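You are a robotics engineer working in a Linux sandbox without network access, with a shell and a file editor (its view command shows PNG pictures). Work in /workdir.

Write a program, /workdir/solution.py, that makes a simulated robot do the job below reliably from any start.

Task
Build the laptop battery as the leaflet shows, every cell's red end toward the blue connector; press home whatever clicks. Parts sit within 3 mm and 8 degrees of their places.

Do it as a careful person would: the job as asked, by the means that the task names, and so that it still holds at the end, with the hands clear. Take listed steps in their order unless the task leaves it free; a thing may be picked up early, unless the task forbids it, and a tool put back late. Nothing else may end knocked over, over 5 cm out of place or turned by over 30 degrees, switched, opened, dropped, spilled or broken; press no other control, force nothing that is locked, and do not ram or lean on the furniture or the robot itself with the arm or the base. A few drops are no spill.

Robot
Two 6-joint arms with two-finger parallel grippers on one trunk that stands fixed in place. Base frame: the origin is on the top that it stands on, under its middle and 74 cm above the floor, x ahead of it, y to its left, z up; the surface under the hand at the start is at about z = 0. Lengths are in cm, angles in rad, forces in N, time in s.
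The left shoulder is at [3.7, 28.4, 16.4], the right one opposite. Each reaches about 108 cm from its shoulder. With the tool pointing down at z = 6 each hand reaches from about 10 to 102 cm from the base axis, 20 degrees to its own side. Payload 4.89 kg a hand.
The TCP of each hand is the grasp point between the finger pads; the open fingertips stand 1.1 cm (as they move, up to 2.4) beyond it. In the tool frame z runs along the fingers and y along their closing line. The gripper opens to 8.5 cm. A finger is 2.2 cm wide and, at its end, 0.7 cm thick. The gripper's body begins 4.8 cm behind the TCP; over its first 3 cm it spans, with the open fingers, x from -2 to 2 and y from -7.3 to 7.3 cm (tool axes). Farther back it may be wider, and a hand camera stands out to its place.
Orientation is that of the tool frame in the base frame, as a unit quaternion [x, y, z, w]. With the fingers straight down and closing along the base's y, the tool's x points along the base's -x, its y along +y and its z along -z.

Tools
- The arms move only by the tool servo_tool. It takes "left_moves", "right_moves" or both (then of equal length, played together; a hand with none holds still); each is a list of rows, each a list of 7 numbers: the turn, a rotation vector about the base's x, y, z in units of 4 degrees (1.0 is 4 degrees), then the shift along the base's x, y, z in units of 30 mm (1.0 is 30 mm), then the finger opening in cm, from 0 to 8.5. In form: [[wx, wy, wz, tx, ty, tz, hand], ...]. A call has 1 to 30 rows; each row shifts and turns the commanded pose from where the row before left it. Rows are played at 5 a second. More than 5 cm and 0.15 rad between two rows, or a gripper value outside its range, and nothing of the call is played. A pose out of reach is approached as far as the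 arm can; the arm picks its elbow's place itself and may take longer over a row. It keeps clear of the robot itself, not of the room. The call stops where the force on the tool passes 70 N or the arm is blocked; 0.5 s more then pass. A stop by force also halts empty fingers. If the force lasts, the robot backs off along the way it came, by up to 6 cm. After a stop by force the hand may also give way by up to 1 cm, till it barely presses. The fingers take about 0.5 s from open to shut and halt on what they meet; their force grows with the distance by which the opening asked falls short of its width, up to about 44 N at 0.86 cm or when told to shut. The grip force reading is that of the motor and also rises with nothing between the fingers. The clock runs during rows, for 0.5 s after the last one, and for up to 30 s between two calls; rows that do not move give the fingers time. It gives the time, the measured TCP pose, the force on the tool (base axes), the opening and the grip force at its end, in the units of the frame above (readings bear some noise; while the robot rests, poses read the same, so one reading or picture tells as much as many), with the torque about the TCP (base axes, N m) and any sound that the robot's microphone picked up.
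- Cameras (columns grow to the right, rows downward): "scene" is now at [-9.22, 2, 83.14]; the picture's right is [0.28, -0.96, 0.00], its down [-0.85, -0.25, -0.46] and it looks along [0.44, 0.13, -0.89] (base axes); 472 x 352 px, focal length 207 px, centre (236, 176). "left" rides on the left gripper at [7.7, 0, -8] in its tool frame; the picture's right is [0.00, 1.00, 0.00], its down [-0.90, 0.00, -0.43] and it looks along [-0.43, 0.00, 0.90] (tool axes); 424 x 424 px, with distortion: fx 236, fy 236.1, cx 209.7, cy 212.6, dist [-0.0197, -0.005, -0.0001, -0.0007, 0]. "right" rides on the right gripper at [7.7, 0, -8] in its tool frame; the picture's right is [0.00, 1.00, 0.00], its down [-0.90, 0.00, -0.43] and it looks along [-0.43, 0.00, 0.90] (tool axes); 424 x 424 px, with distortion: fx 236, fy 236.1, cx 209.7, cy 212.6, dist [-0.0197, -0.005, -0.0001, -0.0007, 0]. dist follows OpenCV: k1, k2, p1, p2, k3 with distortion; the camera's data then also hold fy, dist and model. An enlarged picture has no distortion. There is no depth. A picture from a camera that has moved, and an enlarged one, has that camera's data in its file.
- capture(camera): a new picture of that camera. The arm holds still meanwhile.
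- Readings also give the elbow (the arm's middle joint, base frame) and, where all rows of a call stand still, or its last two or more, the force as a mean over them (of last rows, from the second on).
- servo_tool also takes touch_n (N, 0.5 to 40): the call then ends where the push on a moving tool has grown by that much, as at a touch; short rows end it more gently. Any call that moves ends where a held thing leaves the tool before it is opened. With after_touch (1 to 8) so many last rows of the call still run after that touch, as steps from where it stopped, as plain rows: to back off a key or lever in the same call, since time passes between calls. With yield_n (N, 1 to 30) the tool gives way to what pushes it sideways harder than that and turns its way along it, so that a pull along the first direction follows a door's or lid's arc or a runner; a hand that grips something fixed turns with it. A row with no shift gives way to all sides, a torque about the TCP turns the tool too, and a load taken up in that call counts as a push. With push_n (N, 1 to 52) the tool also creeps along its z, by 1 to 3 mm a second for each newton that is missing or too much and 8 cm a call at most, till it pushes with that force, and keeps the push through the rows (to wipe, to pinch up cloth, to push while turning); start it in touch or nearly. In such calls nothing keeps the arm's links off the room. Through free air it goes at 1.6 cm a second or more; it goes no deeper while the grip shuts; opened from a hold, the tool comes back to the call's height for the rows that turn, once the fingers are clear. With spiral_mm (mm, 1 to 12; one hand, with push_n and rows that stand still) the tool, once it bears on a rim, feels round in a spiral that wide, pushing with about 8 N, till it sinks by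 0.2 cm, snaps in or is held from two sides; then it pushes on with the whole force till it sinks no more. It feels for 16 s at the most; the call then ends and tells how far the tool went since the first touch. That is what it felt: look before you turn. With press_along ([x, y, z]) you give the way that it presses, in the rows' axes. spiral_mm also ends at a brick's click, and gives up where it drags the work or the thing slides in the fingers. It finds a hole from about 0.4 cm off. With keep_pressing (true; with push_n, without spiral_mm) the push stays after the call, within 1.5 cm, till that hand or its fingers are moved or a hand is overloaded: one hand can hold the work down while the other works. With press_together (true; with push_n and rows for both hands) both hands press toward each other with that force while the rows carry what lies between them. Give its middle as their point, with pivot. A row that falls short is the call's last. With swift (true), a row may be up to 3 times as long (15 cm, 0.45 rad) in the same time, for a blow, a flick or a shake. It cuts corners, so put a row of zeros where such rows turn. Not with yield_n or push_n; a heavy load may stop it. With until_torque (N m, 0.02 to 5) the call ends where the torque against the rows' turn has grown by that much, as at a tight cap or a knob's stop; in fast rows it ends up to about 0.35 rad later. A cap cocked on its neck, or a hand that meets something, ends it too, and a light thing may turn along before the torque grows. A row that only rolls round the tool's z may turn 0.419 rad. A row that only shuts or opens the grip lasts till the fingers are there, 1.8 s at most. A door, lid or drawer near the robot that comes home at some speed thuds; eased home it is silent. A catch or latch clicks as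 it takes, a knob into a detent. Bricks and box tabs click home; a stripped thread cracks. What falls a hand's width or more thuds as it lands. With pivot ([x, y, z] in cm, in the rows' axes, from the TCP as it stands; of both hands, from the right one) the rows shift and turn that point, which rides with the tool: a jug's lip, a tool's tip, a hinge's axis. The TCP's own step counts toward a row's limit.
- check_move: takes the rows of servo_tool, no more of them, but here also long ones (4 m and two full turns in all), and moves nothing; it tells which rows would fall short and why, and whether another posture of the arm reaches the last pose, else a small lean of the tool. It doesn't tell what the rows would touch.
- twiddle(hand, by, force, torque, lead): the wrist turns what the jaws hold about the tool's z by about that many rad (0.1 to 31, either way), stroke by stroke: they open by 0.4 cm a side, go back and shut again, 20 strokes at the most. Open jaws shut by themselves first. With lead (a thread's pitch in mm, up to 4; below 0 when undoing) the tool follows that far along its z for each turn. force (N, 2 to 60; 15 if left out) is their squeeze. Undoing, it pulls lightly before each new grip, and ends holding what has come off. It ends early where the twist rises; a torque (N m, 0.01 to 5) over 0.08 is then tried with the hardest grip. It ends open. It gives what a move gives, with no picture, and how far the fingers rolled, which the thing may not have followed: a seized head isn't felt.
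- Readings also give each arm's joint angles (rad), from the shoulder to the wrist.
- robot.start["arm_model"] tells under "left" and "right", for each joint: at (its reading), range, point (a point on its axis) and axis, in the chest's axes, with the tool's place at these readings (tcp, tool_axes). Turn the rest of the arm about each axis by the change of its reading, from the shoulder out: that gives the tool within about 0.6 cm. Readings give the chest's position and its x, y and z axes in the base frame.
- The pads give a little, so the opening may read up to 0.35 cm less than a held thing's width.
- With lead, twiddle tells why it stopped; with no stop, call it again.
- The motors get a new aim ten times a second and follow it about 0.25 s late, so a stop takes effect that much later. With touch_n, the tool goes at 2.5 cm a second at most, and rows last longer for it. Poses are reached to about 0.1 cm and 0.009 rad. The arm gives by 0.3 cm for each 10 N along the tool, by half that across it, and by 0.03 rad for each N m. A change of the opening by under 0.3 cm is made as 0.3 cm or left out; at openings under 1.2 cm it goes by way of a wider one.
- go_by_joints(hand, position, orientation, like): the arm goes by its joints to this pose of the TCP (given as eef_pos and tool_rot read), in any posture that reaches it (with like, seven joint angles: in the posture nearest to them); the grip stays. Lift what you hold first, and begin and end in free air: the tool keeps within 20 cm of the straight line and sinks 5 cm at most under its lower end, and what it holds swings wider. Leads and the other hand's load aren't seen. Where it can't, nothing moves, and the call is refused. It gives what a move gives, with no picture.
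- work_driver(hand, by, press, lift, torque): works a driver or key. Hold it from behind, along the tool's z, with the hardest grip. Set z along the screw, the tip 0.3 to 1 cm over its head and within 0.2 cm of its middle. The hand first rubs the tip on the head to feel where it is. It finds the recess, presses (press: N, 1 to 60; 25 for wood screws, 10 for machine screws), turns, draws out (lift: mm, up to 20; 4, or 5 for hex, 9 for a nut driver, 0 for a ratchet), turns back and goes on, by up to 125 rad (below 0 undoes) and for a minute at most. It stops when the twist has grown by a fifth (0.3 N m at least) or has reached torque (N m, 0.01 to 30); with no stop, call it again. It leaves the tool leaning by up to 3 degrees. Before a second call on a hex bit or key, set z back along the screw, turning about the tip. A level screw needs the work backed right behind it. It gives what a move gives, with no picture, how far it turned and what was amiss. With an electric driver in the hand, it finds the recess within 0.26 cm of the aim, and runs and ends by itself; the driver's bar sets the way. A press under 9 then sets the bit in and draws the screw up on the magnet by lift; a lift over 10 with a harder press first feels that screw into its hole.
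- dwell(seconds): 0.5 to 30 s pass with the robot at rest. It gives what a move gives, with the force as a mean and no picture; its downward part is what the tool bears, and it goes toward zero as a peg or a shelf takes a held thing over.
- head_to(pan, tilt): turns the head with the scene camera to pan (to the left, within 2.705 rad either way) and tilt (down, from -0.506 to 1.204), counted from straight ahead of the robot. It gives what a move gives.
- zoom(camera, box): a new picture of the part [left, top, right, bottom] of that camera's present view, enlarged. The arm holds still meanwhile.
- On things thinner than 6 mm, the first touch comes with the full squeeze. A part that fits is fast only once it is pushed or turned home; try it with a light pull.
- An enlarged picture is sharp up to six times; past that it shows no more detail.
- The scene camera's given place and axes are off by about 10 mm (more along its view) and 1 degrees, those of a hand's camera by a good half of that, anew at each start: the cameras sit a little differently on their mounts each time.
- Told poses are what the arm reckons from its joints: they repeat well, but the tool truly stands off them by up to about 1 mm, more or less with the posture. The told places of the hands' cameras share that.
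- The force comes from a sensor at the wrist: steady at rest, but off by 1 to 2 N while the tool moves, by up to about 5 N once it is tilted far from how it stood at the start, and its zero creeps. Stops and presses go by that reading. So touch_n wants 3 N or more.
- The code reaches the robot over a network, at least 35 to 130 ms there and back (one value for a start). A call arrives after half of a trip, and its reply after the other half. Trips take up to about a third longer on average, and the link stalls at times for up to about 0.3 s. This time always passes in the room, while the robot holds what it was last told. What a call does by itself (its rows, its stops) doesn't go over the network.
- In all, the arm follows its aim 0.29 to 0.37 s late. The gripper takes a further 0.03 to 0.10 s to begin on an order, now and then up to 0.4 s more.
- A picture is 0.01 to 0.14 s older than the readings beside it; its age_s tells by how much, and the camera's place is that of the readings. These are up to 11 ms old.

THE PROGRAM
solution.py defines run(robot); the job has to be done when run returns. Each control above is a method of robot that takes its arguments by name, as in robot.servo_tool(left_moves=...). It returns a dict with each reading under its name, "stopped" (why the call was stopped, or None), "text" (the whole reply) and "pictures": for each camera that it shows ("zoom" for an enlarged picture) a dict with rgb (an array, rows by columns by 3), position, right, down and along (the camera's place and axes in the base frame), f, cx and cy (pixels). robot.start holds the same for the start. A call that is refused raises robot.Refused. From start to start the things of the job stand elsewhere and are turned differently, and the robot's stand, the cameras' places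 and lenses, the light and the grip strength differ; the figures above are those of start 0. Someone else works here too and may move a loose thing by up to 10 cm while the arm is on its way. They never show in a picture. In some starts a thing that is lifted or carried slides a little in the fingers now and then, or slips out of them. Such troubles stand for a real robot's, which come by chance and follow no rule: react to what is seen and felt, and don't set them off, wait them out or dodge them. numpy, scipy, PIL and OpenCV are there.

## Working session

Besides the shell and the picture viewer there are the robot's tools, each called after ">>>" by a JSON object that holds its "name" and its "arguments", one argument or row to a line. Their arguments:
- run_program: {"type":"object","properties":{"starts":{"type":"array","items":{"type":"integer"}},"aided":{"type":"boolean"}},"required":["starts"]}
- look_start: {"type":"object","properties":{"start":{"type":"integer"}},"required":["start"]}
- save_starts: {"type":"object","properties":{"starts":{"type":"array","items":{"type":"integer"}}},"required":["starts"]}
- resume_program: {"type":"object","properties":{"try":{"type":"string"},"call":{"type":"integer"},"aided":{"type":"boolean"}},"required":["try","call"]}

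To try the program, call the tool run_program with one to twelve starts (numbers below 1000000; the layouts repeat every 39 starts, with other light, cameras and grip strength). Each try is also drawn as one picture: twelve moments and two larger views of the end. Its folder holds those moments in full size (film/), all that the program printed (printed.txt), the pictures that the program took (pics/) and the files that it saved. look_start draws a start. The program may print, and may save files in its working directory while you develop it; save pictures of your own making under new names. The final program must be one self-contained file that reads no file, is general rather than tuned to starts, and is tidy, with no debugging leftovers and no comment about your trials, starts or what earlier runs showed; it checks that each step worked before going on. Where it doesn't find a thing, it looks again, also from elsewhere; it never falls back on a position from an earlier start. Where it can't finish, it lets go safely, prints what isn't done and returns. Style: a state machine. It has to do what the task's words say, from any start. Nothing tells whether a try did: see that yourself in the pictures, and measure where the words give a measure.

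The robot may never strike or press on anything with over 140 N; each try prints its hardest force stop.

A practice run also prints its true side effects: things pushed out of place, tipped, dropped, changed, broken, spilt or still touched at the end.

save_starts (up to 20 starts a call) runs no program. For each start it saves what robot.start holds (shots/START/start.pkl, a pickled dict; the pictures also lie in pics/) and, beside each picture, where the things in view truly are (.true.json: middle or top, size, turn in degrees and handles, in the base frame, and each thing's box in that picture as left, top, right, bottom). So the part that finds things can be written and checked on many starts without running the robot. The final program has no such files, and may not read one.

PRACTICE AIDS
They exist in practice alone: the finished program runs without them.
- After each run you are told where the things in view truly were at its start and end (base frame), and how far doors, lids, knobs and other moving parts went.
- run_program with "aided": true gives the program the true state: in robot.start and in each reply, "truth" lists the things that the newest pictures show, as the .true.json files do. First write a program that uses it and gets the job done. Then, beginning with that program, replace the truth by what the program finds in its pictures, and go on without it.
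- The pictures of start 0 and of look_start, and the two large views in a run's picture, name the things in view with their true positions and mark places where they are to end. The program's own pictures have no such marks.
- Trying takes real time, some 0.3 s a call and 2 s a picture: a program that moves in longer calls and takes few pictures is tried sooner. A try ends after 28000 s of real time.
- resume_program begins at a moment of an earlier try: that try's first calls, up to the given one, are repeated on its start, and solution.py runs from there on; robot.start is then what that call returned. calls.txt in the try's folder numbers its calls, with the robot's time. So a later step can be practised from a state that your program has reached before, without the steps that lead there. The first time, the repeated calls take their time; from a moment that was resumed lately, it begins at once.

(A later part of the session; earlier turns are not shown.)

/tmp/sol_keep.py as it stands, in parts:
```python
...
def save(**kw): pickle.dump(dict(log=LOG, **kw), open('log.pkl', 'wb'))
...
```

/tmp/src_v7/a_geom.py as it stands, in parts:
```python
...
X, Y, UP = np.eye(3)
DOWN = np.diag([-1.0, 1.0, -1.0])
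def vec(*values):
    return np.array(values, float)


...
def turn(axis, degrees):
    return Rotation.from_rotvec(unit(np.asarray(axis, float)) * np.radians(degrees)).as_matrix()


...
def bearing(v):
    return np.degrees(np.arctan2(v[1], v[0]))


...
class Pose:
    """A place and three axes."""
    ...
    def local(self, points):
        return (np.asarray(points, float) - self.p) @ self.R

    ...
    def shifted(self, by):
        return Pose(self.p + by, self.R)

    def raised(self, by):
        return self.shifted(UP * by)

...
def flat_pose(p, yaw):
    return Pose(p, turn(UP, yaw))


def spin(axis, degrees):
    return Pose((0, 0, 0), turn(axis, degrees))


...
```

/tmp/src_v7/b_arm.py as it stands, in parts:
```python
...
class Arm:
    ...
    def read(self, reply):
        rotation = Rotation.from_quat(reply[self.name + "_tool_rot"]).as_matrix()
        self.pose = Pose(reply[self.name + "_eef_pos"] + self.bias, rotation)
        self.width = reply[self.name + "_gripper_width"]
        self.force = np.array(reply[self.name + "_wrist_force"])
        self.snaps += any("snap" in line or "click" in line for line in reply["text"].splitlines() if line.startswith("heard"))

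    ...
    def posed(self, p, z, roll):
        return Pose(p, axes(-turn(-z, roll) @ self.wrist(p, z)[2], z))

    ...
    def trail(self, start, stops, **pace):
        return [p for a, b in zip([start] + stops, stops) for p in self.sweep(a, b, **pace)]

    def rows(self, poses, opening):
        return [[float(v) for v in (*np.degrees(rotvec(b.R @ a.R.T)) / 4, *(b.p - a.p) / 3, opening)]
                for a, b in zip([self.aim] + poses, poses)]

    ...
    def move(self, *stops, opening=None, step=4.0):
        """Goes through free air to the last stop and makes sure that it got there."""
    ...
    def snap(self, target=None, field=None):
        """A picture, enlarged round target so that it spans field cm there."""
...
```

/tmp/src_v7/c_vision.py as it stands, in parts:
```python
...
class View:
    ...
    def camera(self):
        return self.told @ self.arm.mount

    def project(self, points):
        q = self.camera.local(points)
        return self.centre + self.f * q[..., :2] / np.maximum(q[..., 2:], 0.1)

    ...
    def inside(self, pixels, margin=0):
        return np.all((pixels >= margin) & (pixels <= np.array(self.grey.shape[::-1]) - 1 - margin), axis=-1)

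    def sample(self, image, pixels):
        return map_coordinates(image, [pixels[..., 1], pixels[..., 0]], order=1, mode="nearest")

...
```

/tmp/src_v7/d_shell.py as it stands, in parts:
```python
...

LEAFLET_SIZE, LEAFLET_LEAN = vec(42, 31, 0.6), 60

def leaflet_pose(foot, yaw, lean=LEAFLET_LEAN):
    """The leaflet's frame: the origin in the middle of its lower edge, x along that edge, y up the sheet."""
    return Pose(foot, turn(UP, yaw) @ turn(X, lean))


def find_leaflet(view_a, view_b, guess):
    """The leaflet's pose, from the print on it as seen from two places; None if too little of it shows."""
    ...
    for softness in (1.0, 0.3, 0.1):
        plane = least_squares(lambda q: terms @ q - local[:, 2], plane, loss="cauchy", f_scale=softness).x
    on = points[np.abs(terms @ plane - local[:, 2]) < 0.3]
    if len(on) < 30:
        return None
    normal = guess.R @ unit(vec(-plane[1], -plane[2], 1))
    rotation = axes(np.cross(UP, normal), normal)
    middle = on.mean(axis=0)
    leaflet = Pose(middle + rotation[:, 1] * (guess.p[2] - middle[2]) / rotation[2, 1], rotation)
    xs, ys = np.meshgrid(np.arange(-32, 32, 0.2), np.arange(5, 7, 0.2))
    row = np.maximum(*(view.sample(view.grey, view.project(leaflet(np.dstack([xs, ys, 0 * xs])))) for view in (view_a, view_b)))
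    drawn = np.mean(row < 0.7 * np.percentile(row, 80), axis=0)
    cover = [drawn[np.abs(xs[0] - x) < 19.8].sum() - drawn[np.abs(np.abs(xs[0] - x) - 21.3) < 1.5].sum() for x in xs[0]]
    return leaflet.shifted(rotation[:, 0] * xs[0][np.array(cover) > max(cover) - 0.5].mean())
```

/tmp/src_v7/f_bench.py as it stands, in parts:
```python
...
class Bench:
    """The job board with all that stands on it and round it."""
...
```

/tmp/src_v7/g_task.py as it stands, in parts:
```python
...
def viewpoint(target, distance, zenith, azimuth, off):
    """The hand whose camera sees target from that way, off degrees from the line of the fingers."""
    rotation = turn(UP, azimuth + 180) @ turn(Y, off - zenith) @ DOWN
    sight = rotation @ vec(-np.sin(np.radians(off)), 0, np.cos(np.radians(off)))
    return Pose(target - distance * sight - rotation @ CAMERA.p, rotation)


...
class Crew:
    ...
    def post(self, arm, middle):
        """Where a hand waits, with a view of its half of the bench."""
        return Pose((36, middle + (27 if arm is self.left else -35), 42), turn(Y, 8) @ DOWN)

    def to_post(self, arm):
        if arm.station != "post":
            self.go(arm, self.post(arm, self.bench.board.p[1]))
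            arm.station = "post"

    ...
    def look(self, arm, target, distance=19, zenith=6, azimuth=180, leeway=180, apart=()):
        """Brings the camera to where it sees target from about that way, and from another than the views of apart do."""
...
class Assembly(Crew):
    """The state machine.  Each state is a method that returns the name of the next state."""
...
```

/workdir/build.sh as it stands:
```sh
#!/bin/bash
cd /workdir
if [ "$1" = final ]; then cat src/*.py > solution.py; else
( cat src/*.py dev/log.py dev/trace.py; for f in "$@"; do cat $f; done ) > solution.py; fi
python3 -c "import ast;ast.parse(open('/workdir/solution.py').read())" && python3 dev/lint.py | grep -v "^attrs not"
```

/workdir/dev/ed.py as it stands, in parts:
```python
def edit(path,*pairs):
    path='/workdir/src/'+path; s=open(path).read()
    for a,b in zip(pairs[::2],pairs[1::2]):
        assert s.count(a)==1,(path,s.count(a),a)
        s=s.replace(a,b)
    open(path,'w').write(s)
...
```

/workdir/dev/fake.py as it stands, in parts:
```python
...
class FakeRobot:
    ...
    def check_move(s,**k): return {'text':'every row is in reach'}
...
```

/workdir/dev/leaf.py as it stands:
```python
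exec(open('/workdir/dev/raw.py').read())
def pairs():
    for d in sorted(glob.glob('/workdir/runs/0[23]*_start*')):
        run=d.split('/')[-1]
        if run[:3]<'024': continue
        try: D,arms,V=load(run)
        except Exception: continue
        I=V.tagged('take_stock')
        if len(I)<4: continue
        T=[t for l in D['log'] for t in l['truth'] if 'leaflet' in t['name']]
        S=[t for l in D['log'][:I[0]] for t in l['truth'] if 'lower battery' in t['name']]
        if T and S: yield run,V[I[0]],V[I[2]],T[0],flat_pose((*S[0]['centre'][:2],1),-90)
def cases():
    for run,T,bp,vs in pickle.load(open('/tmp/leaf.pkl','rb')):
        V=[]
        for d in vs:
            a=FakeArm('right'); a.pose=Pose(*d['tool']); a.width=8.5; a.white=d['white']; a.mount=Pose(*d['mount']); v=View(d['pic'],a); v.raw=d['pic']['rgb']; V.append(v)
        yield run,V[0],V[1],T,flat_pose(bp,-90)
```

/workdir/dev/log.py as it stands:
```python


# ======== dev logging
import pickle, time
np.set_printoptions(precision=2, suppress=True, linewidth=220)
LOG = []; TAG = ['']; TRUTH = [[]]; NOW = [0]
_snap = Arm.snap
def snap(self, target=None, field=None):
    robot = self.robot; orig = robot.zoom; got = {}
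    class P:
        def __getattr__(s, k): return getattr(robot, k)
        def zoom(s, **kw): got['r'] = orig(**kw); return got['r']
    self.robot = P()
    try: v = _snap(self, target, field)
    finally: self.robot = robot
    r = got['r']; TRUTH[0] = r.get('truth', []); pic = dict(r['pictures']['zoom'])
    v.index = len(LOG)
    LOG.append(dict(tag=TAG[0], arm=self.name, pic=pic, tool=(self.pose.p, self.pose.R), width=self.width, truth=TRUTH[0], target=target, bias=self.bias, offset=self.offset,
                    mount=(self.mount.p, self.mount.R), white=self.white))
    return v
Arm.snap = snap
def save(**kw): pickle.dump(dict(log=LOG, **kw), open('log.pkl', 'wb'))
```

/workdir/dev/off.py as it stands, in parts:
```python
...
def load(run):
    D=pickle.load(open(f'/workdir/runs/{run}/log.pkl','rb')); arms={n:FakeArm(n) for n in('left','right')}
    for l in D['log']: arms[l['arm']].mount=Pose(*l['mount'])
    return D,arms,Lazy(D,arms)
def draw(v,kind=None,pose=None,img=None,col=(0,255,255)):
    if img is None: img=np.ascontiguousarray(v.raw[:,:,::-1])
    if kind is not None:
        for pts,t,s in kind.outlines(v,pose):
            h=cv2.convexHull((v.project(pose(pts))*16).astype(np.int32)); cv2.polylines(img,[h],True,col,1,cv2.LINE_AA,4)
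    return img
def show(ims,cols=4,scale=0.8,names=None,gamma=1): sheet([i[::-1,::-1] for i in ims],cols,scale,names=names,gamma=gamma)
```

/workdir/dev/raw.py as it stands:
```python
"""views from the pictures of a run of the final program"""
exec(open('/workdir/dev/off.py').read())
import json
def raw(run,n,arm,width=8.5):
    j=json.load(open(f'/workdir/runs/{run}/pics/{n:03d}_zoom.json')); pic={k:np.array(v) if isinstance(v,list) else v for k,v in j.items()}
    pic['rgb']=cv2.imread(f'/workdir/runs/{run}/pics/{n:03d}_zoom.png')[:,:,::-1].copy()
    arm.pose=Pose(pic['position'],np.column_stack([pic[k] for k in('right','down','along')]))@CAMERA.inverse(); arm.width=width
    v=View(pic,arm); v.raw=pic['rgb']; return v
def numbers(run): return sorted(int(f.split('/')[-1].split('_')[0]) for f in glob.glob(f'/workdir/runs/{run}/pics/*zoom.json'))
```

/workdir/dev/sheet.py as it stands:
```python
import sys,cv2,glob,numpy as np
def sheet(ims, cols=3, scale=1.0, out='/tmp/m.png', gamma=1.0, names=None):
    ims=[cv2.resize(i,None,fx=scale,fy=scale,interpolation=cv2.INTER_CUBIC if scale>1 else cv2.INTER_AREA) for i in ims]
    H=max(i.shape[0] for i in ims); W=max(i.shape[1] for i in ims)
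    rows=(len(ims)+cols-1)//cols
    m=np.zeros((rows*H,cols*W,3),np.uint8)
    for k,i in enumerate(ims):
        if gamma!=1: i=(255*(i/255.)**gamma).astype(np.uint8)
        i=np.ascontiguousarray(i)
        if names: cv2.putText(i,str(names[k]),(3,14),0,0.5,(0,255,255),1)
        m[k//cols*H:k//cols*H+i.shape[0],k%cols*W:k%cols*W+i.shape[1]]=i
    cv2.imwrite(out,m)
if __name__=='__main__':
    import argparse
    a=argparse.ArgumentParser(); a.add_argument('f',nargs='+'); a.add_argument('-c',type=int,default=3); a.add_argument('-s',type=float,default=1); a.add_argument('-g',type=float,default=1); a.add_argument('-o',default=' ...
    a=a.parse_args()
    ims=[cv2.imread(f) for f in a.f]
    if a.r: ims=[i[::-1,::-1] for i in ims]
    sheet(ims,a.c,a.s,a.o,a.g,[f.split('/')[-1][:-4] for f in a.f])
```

View /tmp/m.png

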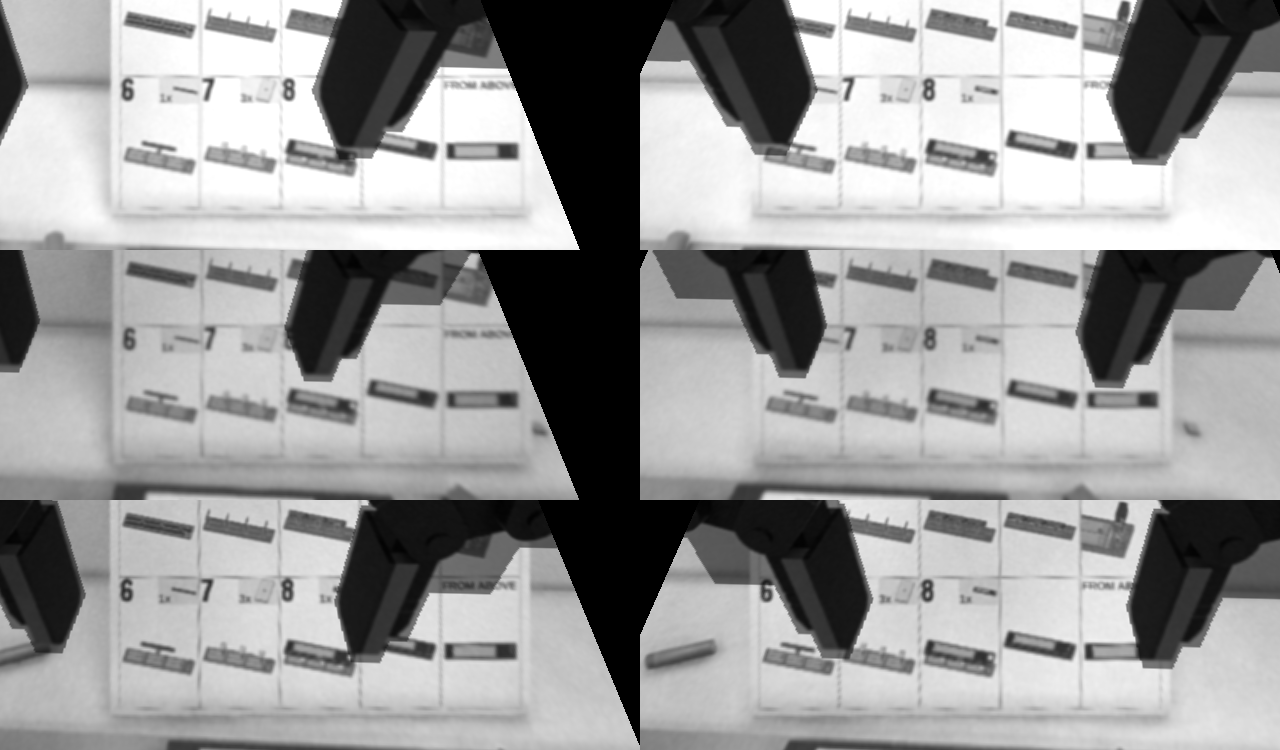

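```bash
cd /workdir && python3 - <<'E'
exec(open('/workdir/dev/leaf.py').read())
def ruling(views, leaflet):
    xs, ys = np.meshgrid(np.arange(-450, 451) / 10, np.arange(1.5, 14, 0.25))
    lines = []
    for view in views:
        pixels = view.project(leaflet(np.dstack([xs, ys, 0 * xs])))
        grooves = gaussian_filter1d(np.log(view.sample(view.grey, pixels) + 0.02), 2, order=2)
        shown = view.inside(pixels, 4) & (view.sample(cv2.dilate(view.blind, np.ones((9, 9))), pixels) < 0.5)
        lines.append(np.ma.masked_array(grooves, ~shown))
    return xs[0],np.ma.median(np.ma.vstack(lines),axis=0).filled(0)
import matplotlib; matplotlib.use('Agg')
E
python3 - <<'E'
exec(open('/workdir/dev/leaf.py').read())
from scipy.ndimage import maximum_filter1d
def ruling(views, leaflet):
    xs, ys = np.meshgrid(np.arange(-450, 451) / 10, np.arange(1.5, 14, 0.25))
    lines = []
    for view in views:
        pixels = view.project(leaflet(np.dstack([xs, ys, 0 * xs])))
        grooves = gaussian_filter1d(np.log(view.sample(view.grey, pixels) + 0.02), 2.5, order=2)
        shown = view.inside(pixels, 4) & (view.sample(cv2.dilate(view.blind, np.ones((9, 9))), pixels) < 0.5)
        lines.append(np.ma.masked_array(grooves, ~shown))
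    return xs[0],np.ma.median(np.ma.vstack(lines),axis=0).filled(0)
for run,a,b,T,board in cases():
    L=find_leaflet(a,b,leaflet_pose(board((2,17,-1)),-90))
    if L is None: print(run,None); continue
    x,l=ruling((a,b),L); l=maximum_filter1d(l,3)*1000
    t=L.local(T['centre'])[0]; comb=8.05*np.arange(-2.5,3)
    C=np.arange(-220,221)/10; vals=np.interp(C[:,None]+comb,x,l); m=np.sqrt(np.maximum(vals,0)).sum(axis=1); i=m.argmax()
    second=m[np.abs(C-C[i])>2].max()
    print(run,'old err %.1f new err %.1f'%(-t,C[i]-t),'merit %.1f second %.1f'%(m[i],second),vals[i].round(1), 'plane off %.2f'%L.local(T['centre'])[2])
E
```

```text
024_start3 old err 0.0 new err 0.0 merit 14.7 second 12.9 [4.7 4.5 6.3 7.7 9.1 4.5] plane off -1.91
024_start41 None
024_start43 old err 0.0 new err 0.1 merit 13.0 second 11.6 [3.4 5.9 4.4 5.3 6.3 3.2] plane off -1.98
024_start9 old err -0.0 new err -0.0 merit 14.1 second 12.7 [3.6 7.5 4.8 6.6 7.4 3.8] plane off -1.98
025_start41 old err 0.1 new err -0.0 merit 14.7 second 13.0 [4.2 7.1 5.5 7.4 8.3 4.2] plane off -1.95
025_start44 old err 0.2 new err 0.1 merit 12.2 second 10.8 [2.5 4.6 4.3 5.1 5.9 3. ] plane off -2.05
025_start47 old err 0.0 new err 0.0 merit 15.0 second 13.4 [4.2 8.3 5.5 7.9 8.3 4.1] plane off -1.97
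025_start50 old err 0.2 new err 0.2 merit 15.4 second 13.5 [4.5 8.3 5.7 8.5 8.7 4.5] plane off -2.07
026_start0 old err -0.1 new err -0.1 merit 14.6 second 13.2 [3.9 8.  5.2 7.  8.1 4.2] plane off -2.14
027_start40 old err -0.0 new err -0.0 merit 14.0 second 12.5 [3.4 5.9 5.9 6.8 7.5 3.7] plane off -2.05
027_start45 old err -0.1 new err -0.1 merit 14.0 second 12.3 [4.1 5.9 5.  6.3 7.8 3.9] plane off -2.06
027_start49 old err 0.0 new err 0.0 merit 13.9 second 12.3 [3.7 6.2 4.8 7.  7.5 3.9] plane off -2.06
027_start52 old err -0.1 new err -0.1 merit 14.2 second 12.4 [4.2 5.7 5.6 6.2 8.3 4.1] plane off -1.99
027_start54 old err 0.2 new err 0.2 merit 11.9 second 10.6 [2.7 4.7 4.  4.2 5.6 2.7] plane off -2.06
027_start55 old err 0.1 new err 0.1 merit 15.0 second 13.2 [4.5 5.9 5.9 7.5 9.5 4.7] plane off -2.10
027_start57 old err 0.0 new err -0.1 merit 11.6 second 10.3 [2.9 4.5 3.7 3.7 5.3 2.6] plane off -1.99
027_start58 old err 0.0 new err 0.0 merit 13.1 second 11.7 [3.4 5.7 5.  5.4 6.3 3.3] plane off -2.03
027_start80 old err 0.1 new err -0.0 merit 14.1 second 12.4 [4.  6.5 5.2 6.1 7.7 4. ] plane off -1.91
027_start83 old err -0.0 new err -0.0 merit 13.2 second 11.6 [3.2 5.3 4.7 5.7 6.9 3.7] plane off -1.95
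027_start89 old err -0.0 new err 0.1 merit 12.9 second 11.3 [3.7 4.4 4.5 5.3 6.9 3.2] plane off -2.11
028_start40 old err -0.2 new err -0.0 merit 13.6 second 12.1 [3.2 5.7 4.9 6.1 7.7 3.8] plane off -2.19
028_start49 old err 0.1 new err 0.1 merit 14.2 second 12.5 [3.8 5.8 6.  6.8 7.8 4.2] plane off -2.05
029_start39 old err -0.0 new err -0.1 merit 14.1 second 12.5 [3.8 5.5 5.8 5.7 8.4 4.3] plane off -1.99
029_start40 old err -0.0 new err -0.0 merit 13.6 second 12.2 [3.2 5.7 4.5 6.9 7.7 3.8] plane off -2.15
029_start41 old err -0.0 new err -0.0 merit 14.7 second 12.9 [4.2 6.8 6.  7.6 7.9 4.1] plane off -1.93
029_start42 old err -0.1 new err -0.1 merit 13.7 second 12.2 [3.6 5.3 4.9 6.7 7.6 3.7] plane off -2.13
029_start43 old err 0.0 new err 0.1 merit 12.9 second 11.5 [3.3 5.9 4.3 5.3 6.6 2.9] plane off -2.13
029_start46 old err 0.1 new err 0.1 merit 12.2 second 10.8 [2.9 3.4 4.4 4.7 6.6 3.4] plane off -1.88
029_start48 old err 0.1 new err 0.0 merit 13.8 second 12.6 [3.1 8.9 3.9 6.2 7.3 3.6] plane off -1.91
029_start49 old err 0.1 new err 0.1 merit 14.2 second 12.5 [4.3 5.8 5.1 6.7 7.8 4.1] plane off -2.04
029_start51 old err 0.0 new err 0.1 merit 14.3 second 12.7 [3.9 6.1 7.4 6.1 7.8 3.4] plane off -2.03
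029_start54 old err 0.0 new err 0.1 merit 11.6 second 10.3 [2.6 4.  4.  4.1 5.5 2.8] plane off -2.16
029_start56 old err 0.1 new err 0.1 merit 15.2 second 13.4 [4.2 8.4 6.7 7.  8.8 4.2] plane off -2.01
029_start57 old err 0.1 new err 0.0 merit 11.6 second 10.3 [2.8 5.  3.5 3.8 5.2 2.6] plane off -2.03
030_start42 old err -0.1 new err -0.1 merit 13.4 second 11.9 [3.7 4.7 5.1 5.1 7.8 3.9] plane off -2.14
030_start49 old err 0.1 new err 0.1 merit 14.2 second 12.5 [3.9 6.4 5.4 6.7 7.6 4.3] plane off -2.02
030_start57 old err 0.1 new err 0.1 merit 11.6 second 10.3 [2.8 4.1 3.7 4.2 5.4 2.5] plane off -2.03
030_start78 old err 0.1 new err 0.1 merit 12.6 second 11.4 [2.7 5.9 3.8 5.9 6.1 3. ] plane off -2.20
030_start83 old err 0.0 new err 0.0 merit 13.3 second 11.8 [3.5 5.7 4.9 5.5 6.9 3.6] plane off -1.99
030_start84 old err 0.1 new err 0.1 merit 12.7 second 11.1 [3.4 4.3 4.3 5.5 6.6 3.4] plane off -1.96
030_start86 old err 0.0 new err 0.0 merit 14.7 second 13.0 [4.1 7.3 5.6 7.3 8.4 4.3] plane off -1.92
030_start89 old err 0.1 new err 0.1 merit 13.2 second 11.6 [3.6 4.5 4.8 6.4 6.6 3.5] plane off -1.98
030_start91 old err -0.0 new err -0.1 merit 13.0 second 11.5 [3.1 5.7 4.3 5.5 6.7 3.4] plane off -2.16
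030_start94 old err 0.0 new err 0.0 merit 11.5 second 10.3 [2.6 4.1 3.8 4.1 5.1 2.8] plane off -1.90
030_start97 old err 0.1 new err 0.1 merit 12.0 second 10.6 [2.5 4.9 4.2 4.5 5.4 2.9] plane off -2.02
032_start22 old err 0.2 new err 0.1 merit 13.2 second 11.8 [3.1 5.7 4.9 5.9 6.7 3.2] plane off -2.05
032_start26 old err -15.2 new err 0.1 merit 14.0 second 12.1 [4.  6.4 5.  7.  7.3 3.5] plane off -2.02
031_start20 old err -0.0 new err 0.1 merit 13.1 second 11.4 [3.6 6.2 4.1 5.3 6.7 3.3] plane off -2.00
031_start21 old err 0.1 new err 0.1 merit 13.6 second 12.1 [3.6 5.8 4.8 6.2 7.2 3.7] plane off -2.05
031_start22 old err 0.0 new err 0.0 merit 13.1 second 11.8 [3.3 5.8 4.9 5.4 6.5 3.2] plane off -1.93
031_start23 old err 0.2 new err 0.2 merit 14.4 second 12.6 [4.3 6.6 5.6 6.5 8.  4.3] plane off -1.83
031_start24 old err 0.2 new err 0.2 merit 11.7 second 10.5 [2.9 5.  3.8 4.  4.9 2.3] plane off -2.00
031_start25 old err -0.1 new err -0.1 merit 14.8 second 13.0 [4.1 7.1 5.7 7.1 8.9 4.5] plane off -1.97
031_start26 old err -9.2 new err -0.0 merit 13.9 second 12.4 [3.6 6.6 4.9 6.6 7.3 3.6] plane off -2.04
031_start27 old err 0.1 new err 0.1 merit 12.7 second 11.1 [3.2 6.  3.7 5.1 6.3 3.3] plane off -1.86Traceback (most recent call last):
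  File "<stdin>", line 11, in <module>
ModuleNotFoundError: No module named 'matplotlib'
```

```bash
cd /workdir && cat dev/ed.py && python3 - <<'E'
exec(open('dev/ed.py').read())
edit('d_shell.py','''    leaflet = Pose(middle + rotation[:, 1] * (guess.p[2] - middle[2]) / rotation[2, 1], rotation)
    xs, ys = np.meshgrid(np.arange(-32, 32, 0.2), np.arange(5, 7, 0.2))
    row = np.maximum(*(view.sample(view.grey, view.project(leaflet(np.dstack([xs, ys, 0 * xs])))) for view in (view_a, view_b)))
    drawn = np.mean(row < 0.7 * np.percentile(row, 80), axis=0)
    cover = [drawn[np.abs(xs[0] - x) < 19.8].sum() - drawn[np.abs(np.abs(xs[0] - x) - 21.3) < 1.5].sum() for x in xs[0]]
    return leaflet.shifted(rotation[:, 0] * xs[0][np.array(cover) > max(cover) - 0.5].mean())
''','''    return centre_leaflet((view_a, view_b), Pose(middle + rotation[:, 1] * (guess.p[2] - middle[2]) / rotation[2, 1], rotation))


def centre_leaflet(views, leaflet):
    """The pose slid along the sheet till the lines ruled round its five panels fit; None if they don't all show."""
    xs, ys = np.meshgrid(np.arange(-450, 451) / 10, np.arange(1.5, 14, 0.25))
    grooves = []
    for view in views:
        pixels = view.project(leaflet(np.dstack([xs, ys, 0 * xs])))
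        shown = view.inside(pixels, 4) & (view.sample(cv2.dilate(view.blind, np.ones((9, 9))), pixels) < 0.5)
        grooves.append(np.ma.masked_array(gaussian_filter1d(np.log(view.sample(view.grey, pixels) + 0.02), 2.5, order=2), ~shown))
    shifts, lines = np.arange(-240, 241) / 10, 1000 * np.ma.median(np.ma.vstack(grooves), axis=0).filled(0)
    faintest = np.interp(shifts[:, None] + LEAFLET_PANEL * np.arange(-2.5, 3), xs[0], lines).min(axis=1)
    return leaflet.shifted(leaflet.R[:, 0] * shifts[np.argmax(faintest)]) if faintest.max() > 0.8 else None
''','LEAFLET_SIZE, LEAFLET_LEAN = vec(42, 31, 0.6), 60','LEAFLET_SIZE, LEAFLET_PANEL, LEAFLET_LEAN = vec(42, 31, 0.6), 8.05, 60')
E
python3 - <<'E'
exec(open('/workdir/dev/leaf.py').read())
E=[]
_i=np.interp
for run,a,b,T,board in cases():
    got=[]
    def interp(*a): r=_i(*a); got.append(r.min(axis=1)); return r
    np.interp=interp
    L=find_leaflet(a,b,leaflet_pose(board((2,17,-1)),-90)); np.interp=_i
    if L is None: print(run,None); continue
    f=got[-1]; i=f.argmax(); E.append((L.local(T['centre'])[0],f[i],f[np.abs(np.arange(len(f))-i)>10].max()))
E=np.array(E); print(np.abs(E[:,0]).max(),E[:,1].min(),E[:,2].max(),len(E))
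E
cat > dev/x_reach.py <<'E'
def run(robot):
    asm=Assembly(robot)
    for arm in asm.arms: arm.move(arm.aim.raised(max(0, 38 - arm.aim.p[2])), asm.post(arm, 5.5))
    out=open('out.txt','w')
    for arm in asm.arms:
        for x in (8.9,11,13):
          for tilt in (0,15,30):
            for roll in (-135,-90,-45,0,45,90,135):
                z=turn(Y,tilt)@-UP
                goal=arm.posed(vec(x,-2.2,1.5),z,roll); over=arm.posed(vec(22,-2.2,18),z,roll)
                for step in (2.5, 4, 6, 9, 14, 22, 40):
                    poses = arm.trail(arm.aim, [over,goal.raised(6),goal], step=step, swing=3 * step)
                    if len(poses) <= 30: break
                r=robot.check_move(**{arm.name + "_moves": arm.rows(poses[:30], 3)})
                print(arm.name,x,'tilt',tilt,'roll',roll,'yaw x',round(bearing(goal.R[:,0])),len(poses),r['text'][:260].replace('\n',' '),file=out)
    out.close()
    robot.head_to(pan=0,tilt=1.2)
    robot.capture(camera='scene')
    a=asm.right; a.move(viewpoint(vec(0,0,8),40,50,0,20)); a.snap()
E
./build.sh dev/x_reach.py
```

```text
def edit(path,*pairs):
    path='/workdir/src/'+path; s=open(path).read()
    for a,b in zip(pairs[::2],pairs[1::2]):
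        assert s.count(a)==1,(path,s.count(a),a)
        s=s.replace(a,b)
    open(path,'w').write(s)
def between(path,a,b,new):
    path='/workdir/src/'+path; s=open(path).read()
    assert s.count(a)==1,(path,s.count(a),a)
    i=s.index(a); j=s.index(b,i); open(path,'w').write(s[:i]+new+s[j:])
024_start41 None
0.22313913327844154 1.4071130305528792 0.33128976821899203 54
unused globals []
attrs never used []
lines 2487 longest 145
```

>>> {"name": "run_program", "arguments": {
  "starts": [22],
  "aided": true
}}

```text
start 22: the program crashed; ended at 19 s after 129 calls; force stops 0; side effects: none; picture: runs/033_start22/film.png
truly, at the start (base frame, cm): green battery cell middle [31.8, 21.9, 1.9], turned 39.0 degrees; green battery cell middle [36.8, 35.4, 1.9], turned 140.0 degrees; green battery cell middle [40.5, 25.0, 1.9], turned -62.0 degrees; cell clamp middle [31.5, -12.5, 2.0], turned -82.0 degrees; cell clamp middle [31.5, -17.7, 2.0], turned -100.0 degrees; cell clamp middle [31.5, -22.9, 2.0], turned -86.0 degrees; connector block middle [33.1, -9.3, 1.6], turned 103.0 degrees; thermal fuse middle [50.4, -20.0, 0.4], turned -82.0 degrees; upper battery shell middle [39.5, 5.5, 1.8], turned -90.0 degrees; battery leaflet middle [56.0, 4.6, 13.3], turned -89.0 degrees; lower battery shell middle [29.8, 5.5, 2.2], turned -90.0 degrees; grey job board middle [30.3, 5.5, 1.0], turned -90.0 degrees; orange cloth middle [28.8, -53.1, 1.7], its own corners [[26.4, -49.2, 0.1], [21.1, -56.9, 0.3], [31.8, -61.6, 0.1], [39.6, -44.0, 0.1]], 29% lying open
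truly, at the end (base frame, cm): contact plate middle [23.3, -12.0, 1.9], turned -90.0 degrees; contact plate middle [23.3, -15.8, 1.9], turned -90.0 degrees; contact plate middle [23.3, -19.6, 1.9], turned -90.0 degrees; contact plate middle [23.3, -23.4, 1.9], turned -90.0 degrees; green battery cell middle [8.9, -2.2, 0.9], turned -114.0 degrees; green battery cell middle [31.8, 21.9, 1.9], turned 39.0 degrees; green battery cell middle [36.8, 35.4, 1.9], turned 140.0 degrees; green battery cell middle [40.5, 25.0, 1.9], turned -62.0 degrees; protection board middle [21.8, 5.5, 2.0], turned -90.0 degrees; cell clamp middle [31.5, -12.5, 2.0], turned -82.0 degrees; cell clamp middle [31.5, -17.7, 2.0], turned -100.0 degrees; cell clamp middle [31.5, -22.9, 2.0], turned -86.0 degrees; connector block middle [33.1, -9.3, 1.6], turned 103.0 degrees; thermal fuse middle [50.4, -20.0, 0.4], turned -82.0 degrees; upper battery shell middle [39.5, 5.5, 1.8], turned -90.0 degrees
Traceback (most recent call last):
  File "solution.py", line 2699, in run
    robot.head_to(pan=0,tilt=1.2)
    ~~~~~~~~~~~~~^^^^^^^^^^^^^^^^
Refused: no such method
```

```bash
cd /workdir && cut -c1-230 runs/033_start22/out.txt | awk 'NR<=21 || (NR>63 && NR<=84)'; echo; python3 - <<'E'
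import re,collections
T=collections.OrderedDict()
for l in open('/workdir/runs/033_start22/out.txt'):
    w=l.split(); T.setdefault((w[0],w[1],w[3]),[]).append('ok' if 'every row is in reach' in l else '--')
for k,v in T.items(): print(k,*v)
E
```

```text
left 8.9 tilt 0 roll -135 yaw x -24 24 every row is in reach
left 8.9 tilt 0 roll -90 yaw x 21 30 every row is in reach
left 8.9 tilt 0 roll -45 yaw x 66 28 left hand would fall short: row 26, 27, 28 (row 26: the arm would meet the robot's body; short by 1.9 cm and 0.0 rad; no clear posture reaches the last pose from here)
left 8.9 tilt 0 roll 0 yaw x 111 28 left hand would fall short: row 26, 27, 28 (row 26: the arm would meet the robot's body; short by 0.6 cm and 0.0 rad; no clear posture reaches the last pose from here; it does with the tool turn
left 8.9 tilt 0 roll 45 yaw x 156 28 left hand would fall short: row 25, 26, 27, 28 (row 25: the arm would meet the robot's body; short by 0.6 cm and 0.017 rad; no clear posture reaches the last pose from here; it does with the to
left 8.9 tilt 0 roll 90 yaw x -159 28 every row is in reach
left 8.9 tilt 0 roll 135 yaw x -114 28 left hand would fall short: row 26, 27, 28 (row 26: the arm would meet the robot's body; short by 1.9 cm and 0.0 rad; no clear posture reaches the last pose from here)
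left 8.9 tilt 15 roll -135 yaw x -16 23 every row is in reach
left 8.9 tilt 15 roll -90 yaw x 31 29 every row is in reach
left 8.9 tilt 15 roll -45 yaw x 75 28 left hand would fall short: row 27, 28 (row 27: the arm would meet the robot's body; short by 1.5 cm and 0.0 rad; no clear posture reaches the last pose from here)
left 8.9 tilt 15 roll 0 yaw x 119 28 left hand would fall short: row 27, 28 (row 27: the arm would meet the robot's body; short by 0.4 cm and 0.0 rad; another posture of the arm reaches the last pose)
left 8.9 tilt 15 roll 45 yaw x 164 28 every row is in reach
left 8.9 tilt 15 roll 90 yaw x -149 28 every row is in reach
left 8.9 tilt 15 roll 135 yaw x -105 28 left hand would fall short: row 27, 28 (row 27: the arm would meet the robot's body; short by 1.5 cm and 0.0 rad; no clear posture reaches the last pose from here)
left 8.9 tilt 30 roll -135 yaw x -7 23 every row is in reach
left 8.9 tilt 30 roll -90 yaw x 43 30 left hand would fall short: row 29, 30 (row 29: the arm would meet the robot's body; short by 0.6 cm and 0.0 rad; no clear posture reaches the last pose from here; it does with the tool turned
left 8.9 tilt 30 roll -45 yaw x 85 28 left hand would fall short: row 28 (row 28: the arm would meet the robot's body; short by 2.0 cm and 0.0 rad; no clear posture reaches the last pose from here; it does with the tool turned by 
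left 8.9 tilt 30 roll 0 yaw x 125 28 every row is in reach
left 8.9 tilt 30 roll 45 yaw x 173 28 every row is in reach
left 8.9 tilt 30 roll 90 yaw x -137 28 left hand would fall short: row 27, 28 (row 27: the arm would meet the robot's body; short by 0.6 cm and 0.0 rad; no clear posture reaches the last pose from here; it does with the tool turne
left 8.9 tilt 30 roll 135 yaw x -95 28 left hand would fall short: row 28 (row 28: the arm would meet the robot's body; short by 2.0 cm and 0.0 rad; no clear posture reaches the last pose from here; it does with the tool turned by
right 8.9 tilt 0 roll -135 yaw x 111 26 right hand would fall short: row 24, 25, 26 (row 24: the arm would meet the robot's body; short by 0.6 cm and 0.0 rad; no clear posture reaches the last pose from here; it does with the tool
right 8.9 tilt 0 roll -90 yaw x 156 26 right hand would fall short: row 23, 24, 25, 26 (row 23: the arm would meet the robot's body; short by 0.4 cm and 0.0 rad; no clear posture reaches the last pose from here; it does with the t
right 8.9 tilt 0 roll -45 yaw x -159 26 every row is in reach
right 8.9 tilt 0 roll 0 yaw x -114 26 right hand would fall short: row 24, 25, 26 (row 24: the arm would meet the robot's body; short by 1.9 cm and 0.0 rad; no clear posture reaches the last pose from here)
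right 8.9 tilt 0 roll 45 yaw x -69 26 right hand would fall short: row 24, 25, 26 (row 24: the arm would meet the robot's body; short by 0.6 cm and 0.0 rad; no clear posture reaches the last pose from here; it does with the tool t
right 8.9 tilt 0 roll 90 yaw x -24 29 every row is in reach
right 8.9 tilt 0 roll 135 yaw x 21 23 every row is in reach
right 8.9 tilt 15 roll -135 yaw x 102 26 right hand would fall short: row 25, 26 (row 25: the arm would meet the robot's body; short by 1.4 cm and 0.0 rad; no clear posture reaches the last pose from here)
right 8.9 tilt 15 roll -90 yaw x 146 26 every row is in reach
right 8.9 tilt 15 roll -45 yaw x -168 26 every row is in reach
right 8.9 tilt 15 roll 0 yaw x -122 26 right hand would fall short: row 25, 26 (row 25: the arm would meet the robot's body; short by 1.6 cm and 0.0 rad; no clear posture reaches the last pose from here)
right 8.9 tilt 15 roll 45 yaw x -78 26 right hand would fall short: row 25, 26 (row 25: the arm would meet the robot's body; short by 1.4 cm and 0.0 rad; no clear posture reaches the last pose from here)
right 8.9 tilt 15 roll 90 yaw x -34 28 every row is in reach
right 8.9 tilt 15 roll 135 yaw x 12 22 every row is in reach
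right 8.9 tilt 30 roll -135 yaw x 92 26 right hand would fall short: row 26 (row 26: the arm would meet the robot's body; short by 2.0 cm and 0.0 rad; no clear posture reaches the last pose from here; it does with the tool turned 
right 8.9 tilt 30 roll -90 yaw x 133 26 every row is in reach
right 8.9 tilt 30 roll -45 yaw x -178 26 every row is in reach
right 8.9 tilt 30 roll 0 yaw x -129 26 right hand would fall short: row 25, 26 (row 25: the arm would meet the robot's body; short by 0.6 cm and 0.0 rad; no clear posture reaches the last pose from here; it does with the tool turn
right 8.9 tilt 30 roll 45 yaw x -88 26 right hand would fall short: row 26 (row 26: the arm would meet the robot's body; short by 2.0 cm and 0.0 rad; no clear posture reaches the last pose from here; it does with the tool turned b
right 8.9 tilt 30 roll 90 yaw x -47 29 every row is in reach
right 8.9 tilt 30 roll 135 yaw x 2 22 every row is in reach

('left', '8.9', '0') ok ok -- -- -- ok --
('left', '8.9', '15') ok ok -- -- ok ok --
('left', '8.9', '30') ok -- -- ok ok -- --
('left', '11', '0') ok ok -- ok ok ok --
('left', '11', '15') ok ok ok ok ok ok ok
('left', '11', '30') ok ok ok ok ok ok ok
('left', '13', '0') ok ok ok ok ok ok ok
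('left', '13', '15') ok ok ok ok ok ok ok
('left', '13', '30') ok ok ok ok ok ok ok
('right', '8.9', '0') -- -- ok -- -- ok ok
('right', '8.9', '15') -- ok ok -- -- ok ok
('right', '8.9', '30') -- ok ok -- -- ok ok
('right', '11', '0') ok ok ok -- ok ok ok
('right', '11', '15') ok ok ok ok ok ok ok
('right', '11', '30') ok ok ok ok ok ok ok
('right', '13', '0') ok ok ok ok ok ok ok
('right', '13', '15') ok ok ok ok ok ok ok
('right', '13', '30') ok ok ok ok ok ok ok
```

```bash
cd /workdir && python3 - <<'E'
exec(open('/workdir/dev/off.py').read())
D,arms,V=load('032_start22')
I=[i for i in range(len(V)) if D['log'][i]['tag']=='search'][:40]
I=[i for i in I if V[i].inside(V[i].project(vec(2,0,0)),30)][:3]+[125,127]
for i in I: print(i,V[i].camera.p,V[i].tag)
show([draw(V[i]) for i in I],3,1,names=I)
E
```

```text
84 [14.76  5.55 32.44] search
125 [ 6.51 -2.33 19.91] examine
127 [ 6.38 -2.01 19.09] examine
```

View /tmp/m.png

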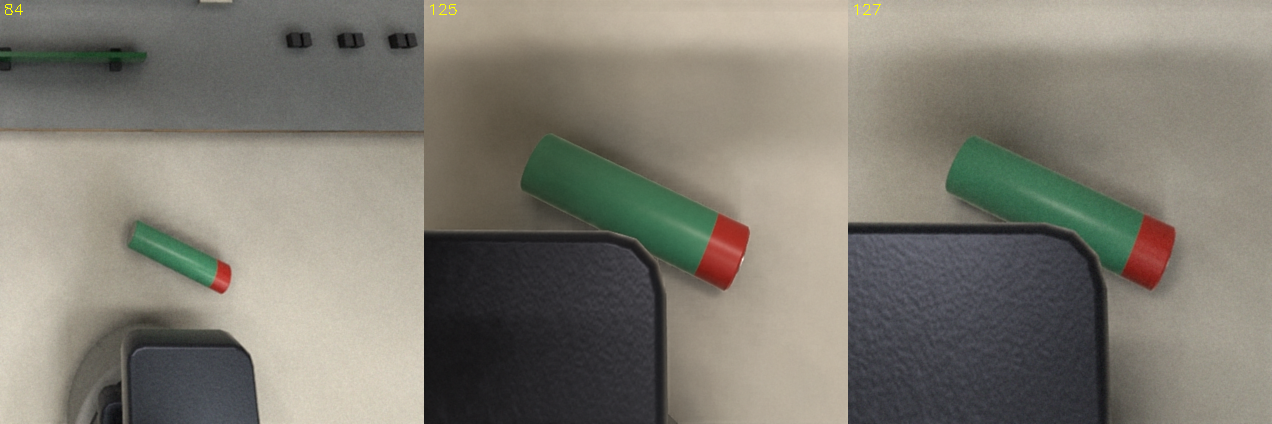

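```bash
cd /workdir && cat > dev/x_reach.py <<'E'
def run(robot):
    asm=Assembly(robot)
    for arm in asm.arms: arm.move(arm.aim.raised(max(0, 38 - arm.aim.p[2])), asm.post(arm, 5.5))
    out=open('out.txt','w')
    def ok(arm,goal,opening):
        over=Pose((26,goal.p[1],max(22,goal.p[2])),goal.R)
        for step in (2.5, 4, 6, 9, 14, 22, 40):
            poses = arm.trail(arm.aim, [over,Pose((20,goal.p[1],goal.p[2]),goal.R),goal], step=step, swing=3 * step)
            if len(poses) <= 30: break
        r=robot.check_move(**{arm.name + "_moves": arm.rows(poses[:30], opening)})
        return 'every row is in reach' in r['text'],r['text']
    R=[]
    for arm,ys in ((asm.right,(-12,-8,-4,0,4)),(asm.left,(4,8,12))):
      for y in ys:
        for yaw,z in ((180,1.5),(90,1.5),(0,1.5),(180,8),(180,14),(180,20)):
            lo,hi=-6,16
            for i in range(6):
                x=(lo+hi)/2; goal=Pose((x,y,z),turn(UP,yaw-180)@DOWN)
                if abs(arm.roll(goal))>165: goal=goal@spin(UP,180)
                o,t=ok(arm,goal,3)
                if o: hi=x
                else: lo=x; last=t
            print(arm.name,'y',y,'z',z,'yaw',round(bearing(goal.R[:,0])),'xmin %.1f'%hi,last[40:130],file=out); R.append((arm.name,(hi,y,z),goal.R,last))
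    out.close(); pickle.dump(R,open('reach.pkl','wb'))
    for a,az in ((asm.right,-50),(asm.right,-15),(asm.right,-90),(asm.left,50),(asm.left,90)):
        try:
            asm.bench=Bench(flat_pose((29.8,5.5,1),-90))
            if asm.look(a,vec(0,0,10),34,50,az,30): a.snap(); 
            asm.to_post(a)
        except Trouble as t: print(t)
    save()
E
./build.sh dev/x_reach.py
```

```text
unused globals []
attrs never used []
lines 2487 longest 145
```

>>> {"name": "run_program", "arguments": {
  "starts": [22],
  "aided": true
}}

```text
start 22: the program crashed; ended at 41 s after 293 calls; force stops 0; side effects: none; picture: runs/034_start22/film.png
truly, at the start (base frame, cm): green battery cell middle [31.8, 21.9, 1.9], turned 39.0 degrees; green battery cell middle [36.8, 35.4, 1.9], turned 140.0 degrees; green battery cell middle [40.5, 25.0, 1.9], turned -62.0 degrees; cell clamp middle [31.5, -12.5, 2.0], turned -82.0 degrees; cell clamp middle [31.5, -17.7, 2.0], turned -100.0 degrees; cell clamp middle [31.5, -22.9, 2.0], turned -86.0 degrees; connector block middle [33.1, -9.3, 1.6], turned 103.0 degrees; thermal fuse middle [50.4, -20.0, 0.4], turned -82.0 degrees; upper battery shell middle [39.5, 5.5, 1.8], turned -90.0 degrees; battery leaflet middle [56.0, 4.6, 13.3], turned -89.0 degrees; lower battery shell middle [29.8, 5.5, 2.2], turned -90.0 degrees; grey job board middle [30.3, 5.5, 1.0], turned -90.0 degrees; orange cloth middle [28.8, -53.1, 1.7], its own corners [[26.4, -49.2, 0.1], [21.1, -56.9, 0.3], [31.8, -61.6, 0.1], [39.6, -44.0, 0.1]], 29% lying open
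truly, at the end (base frame, cm): contact plate middle [23.3, -12.0, 1.9], turned -90.0 degrees; contact plate middle [23.3, -15.8, 1.9], turned -90.0 degrees; contact plate middle [23.3, -19.6, 1.9], turned -90.0 degrees; contact plate middle [23.3, -23.4, 1.9], turned -90.0 degrees; green battery cell middle [8.9, -2.2, 0.9], turned -114.0 degrees; green battery cell middle [17.6, 29.4, 1.9], turned 83.0 degrees; green battery cell middle [31.8, 21.9, 1.9], turned 39.0 degrees; green battery cell middle [36.8, 35.4, 1.9], turned 140.0 degrees; green battery cell middle [40.5, 25.0, 1.9], turned -62.0 degrees; protection board middle [21.8, 5.5, 2.0], turned -90.0 degrees; upper battery shell middle [39.5, 5.5, 1.8], turned -90.0 degrees; lower battery shell middle [29.8, 5.5, 2.2], turned -90.0 degrees; grey job board middle [30.3, 5.5, 1.0], turned -90.0 degrees; battery leaflet middle [56.0, 4.6, 13.3], turned -89.0 degrees
Traceback (most recent call last):
  File "solution.py", line 2710, in run
    if asm.look(a,vec(0,0,10),34,50,az,30): a.snap();
                                            ~~~~~~^^
  File "solution.py", line 2603, in snap2
    if ASM[0].bench: verdict(ASM[0])
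       ^^^^^^^^^^^^
AttributeError: 'NoneType' object has no attribute 'bench'
```

```bash
cd /workdir && cat runs/034_start22/out.txt | cut -c1-150; python3 dev/sheet.py $(ls runs/034_start22/pics/*zoom.png) runs/034_start22/pics/000_scene.png -c 2 -s 1.3; cat runs/034_start22/pics/*zoom.json
```

```text
right y -12 z 1.5 yaw 180 xmin 2.6  29: the arm would meet the robot's body; short by 0.4 cm and 0.0 rad; no clear posture re
right y -12 z 1.5 yaw -90 xmin -5.7  29: the arm would meet the robot's body; short by 0.4 cm and 0.0 rad; no clear posture re
right y -12 z 1.5 yaw 0 xmin 1.9  26: the arm would meet the robot's body; short by 0.3 cm and 0.0 rad; no clear posture re
right y -12 z 8 yaw 180 xmin -5.7  26: the arm would meet the robot's body; short by 0.3 cm and 0.0 rad; no clear posture re
right y -12 z 14 yaw 180 xmin -5.7  26: the arm would meet the robot's body; short by 0.3 cm and 0.0 rad; no clear posture re
right y -12 z 20 yaw 180 xmin -5.7  26: the arm would meet the robot's body; short by 0.3 cm and 0.0 rad; no clear posture re
right y -8 z 1.5 yaw 180 xmin 6.0  28: the arm would meet the robot's body; short by 0.6 cm and 0.0 rad; no clear posture re
right y -8 z 1.5 yaw -90 xmin -5.7  28: the arm would meet the robot's body; short by 0.6 cm and 0.0 rad; no clear posture re
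right y -8 z 1.5 yaw 0 xmin 6.0  25: the arm would meet the robot's body; short by 0.4 cm and 0.0 rad; no clear posture re
right y -8 z 8 yaw 180 xmin 2.9  27: the arm would meet the robot's body; short by 0.5 cm and 0.0 rad; no clear posture re
right y -8 z 14 yaw 180 xmin 0.9  25: the arm would meet the robot's body; short by 0.6 cm and 0.0 rad; no clear posture re
right y -8 z 20 yaw 180 xmin -0.5  25: the arm would meet the robot's body; short by 0.6 cm and 0.0 rad; no clear posture re
right y -4 z 1.5 yaw 180 xmin 6.4  29: the arm would meet the robot's body; short by 0.6 cm and 0.0 rad; no clear posture re
right y -4 z 1.5 yaw 90 xmin 11.2  27: the arm would meet the robot's body; short by 0.4 cm and 0.0 rad; no clear posture re
right y -4 z 1.5 yaw 0 xmin 6.7  25: the arm would meet the robot's body; short by 0.4 cm and 0.0 rad; no clear posture re
right y -4 z 8 yaw 180 xmin 4.3  28: the arm would meet the robot's body; short by 0.4 cm and 0.0 rad; no clear posture re
right y -4 z 14 yaw 180 xmin 1.9  26: the arm would meet the robot's body; short by 0.7 cm and 0.0 rad; no clear posture re
right y -4 z 20 yaw 180 xmin 0.9  25: the arm would meet the robot's body; short by 0.3 cm and 0.0 rad; no clear posture re
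right y 0 z 1.5 yaw 180 xmin 10.8  28: the arm would meet the robot's body; short by 0.7 cm and 0.0 rad; no clear posture re
right y 0 z 1.5 yaw 90 xmin 12.2  28: the arm would meet the robot's body; short by 0.4 cm and 0.0 rad; no clear posture re
right y 0 z 1.5 yaw 0 xmin 7.4  26: the arm would meet the robot's body; short by 0.4 cm and 0.0 rad; no clear posture re
right y 0 z 8 yaw 180 xmin 9.5  27: the arm would meet the robot's body; short by 0.5 cm and 0.0 rad; no clear posture re
right y 0 z 14 yaw 180 xmin 8.1  24: the arm would meet the robot's body; short by 0.5 cm and 0.0 rad; no clear posture re
right y 0 z 20 yaw 180 xmin 6.7  24: the arm would meet the robot's body; short by 0.4 cm and 0.0 rad; no clear posture re
right y 4 z 1.5 yaw 180 xmin 6.4  21: the arm would meet the robot's body; short by 0.7 cm and 0.0 rad; no clear posture re
right y 4 z 1.5 yaw 90 xmin 11.2  30: the arm would meet the robot's body; short by 0.7 cm and 0.0 rad; no clear posture re
right y 4 z 1.5 yaw 0 xmin 7.1  26: the arm would meet the robot's body; short by 0.6 cm and 0.0 rad; no clear posture re
right y 4 z 8 yaw 180 xmin 4.3  20: the arm would meet the robot's body; short by 0.5 cm and 0.0 rad; no clear posture re
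right y 4 z 14 yaw 180 xmin 2.2  29: the arm would meet the robot's body; short by 0.4 cm and 0.0 rad; no clear posture re
right y 4 z 20 yaw 180 xmin 0.9  28: the arm would meet the robot's body; short by 0.3 cm and 0.0 rad; no clear posture re
left y 4 z 1.5 yaw 180 xmin 6.7 30: the arm would meet the robot's body; short by 0.4 cm and 0.0 rad; no clear posture rea
left y 4 z 1.5 yaw 90 xmin 11.2 28: the arm would meet the robot's body; short by 0.6 cm and 0.0 rad; no clear posture rea
left y 4 z 1.5 yaw 0 xmin 6.7 25: the arm would meet the robot's body; short by 0.4 cm and 0.0 rad; no clear posture rea
left y 4 z 8 yaw 180 xmin 4.3 29: the arm would meet the robot's body; short by 0.6 cm and 0.0 rad; no clear posture rea
left y 4 z 14 yaw 180 xmin 2.2 27: the arm would meet the robot's body; short by 0.6 cm and 0.0 rad; no clear posture rea
left y 4 z 20 yaw 180 xmin 0.9 26: the arm would meet the robot's body; short by 0.5 cm and 0.0 rad; no clear posture rea
left y 8 z 1.5 yaw 180 xmin 6.0 29: the arm would meet the robot's body; short by 0.7 cm and 0.0 rad; no clear posture rea
left y 8 z 1.5 yaw 90 xmin -5.7 29: the arm would meet the robot's body; short by 0.7 cm and 0.0 rad; no clear posture rea
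left y 8 z 1.5 yaw 0 xmin 6.0 25: the arm would meet the robot's body; short by 0.7 cm and 0.0 rad; no clear posture rea
left y 8 z 8 yaw 180 xmin 2.9 28: the arm would meet the robot's body; short by 0.5 cm and 0.0 rad; no clear posture rea
left y 8 z 14 yaw 180 xmin 0.9 26: the arm would meet the robot's body; short by 0.6 cm and 0.0 rad; no clear posture rea
left y 8 z 20 yaw 180 xmin -0.5 26: the arm would meet the robot's body; short by 0.6 cm and 0.0 rad; no clear posture rea
left y 12 z 1.5 yaw 180 xmin 2.9 29: the arm would meet the robot's body; short by 0.3 cm and 0.0 rad; no clear posture rea
left y 12 z 1.5 yaw 90 xmin -5.7 29: the arm would meet the robot's body; short by 0.3 cm and 0.0 rad; no clear posture rea
left y 12 z 1.5 yaw 0 xmin 2.2 26: the arm would meet the robot's body; short by 0.3 cm and 0.0 rad; another posture of t
left y 12 z 8 yaw 180 xmin -5.7 26: the arm would meet the robot's body; short by 0.3 cm and 0.0 rad; another posture of t
left y 12 z 14 yaw 180 xmin -5.7 26: the arm would meet the robot's body; short by 0.3 cm and 0.0 rad; another posture of t
left y 12 z 20 yaw 180 xmin -5.7 26: the arm would meet the robot's body; short by 0.3 cm and 0.0 rad; another posture of t
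{"position": [24.44, -8.87, 31.89], "right": [-0.3401, -0.9404, 0.0008], "down": [-0.7447, 0.2698, 0.6105], "along": [-0.5743, 0.207, -0.792], "f": 223.3, "cx": 208.8, "cy": 212.5, "age_s": 0.041}
```

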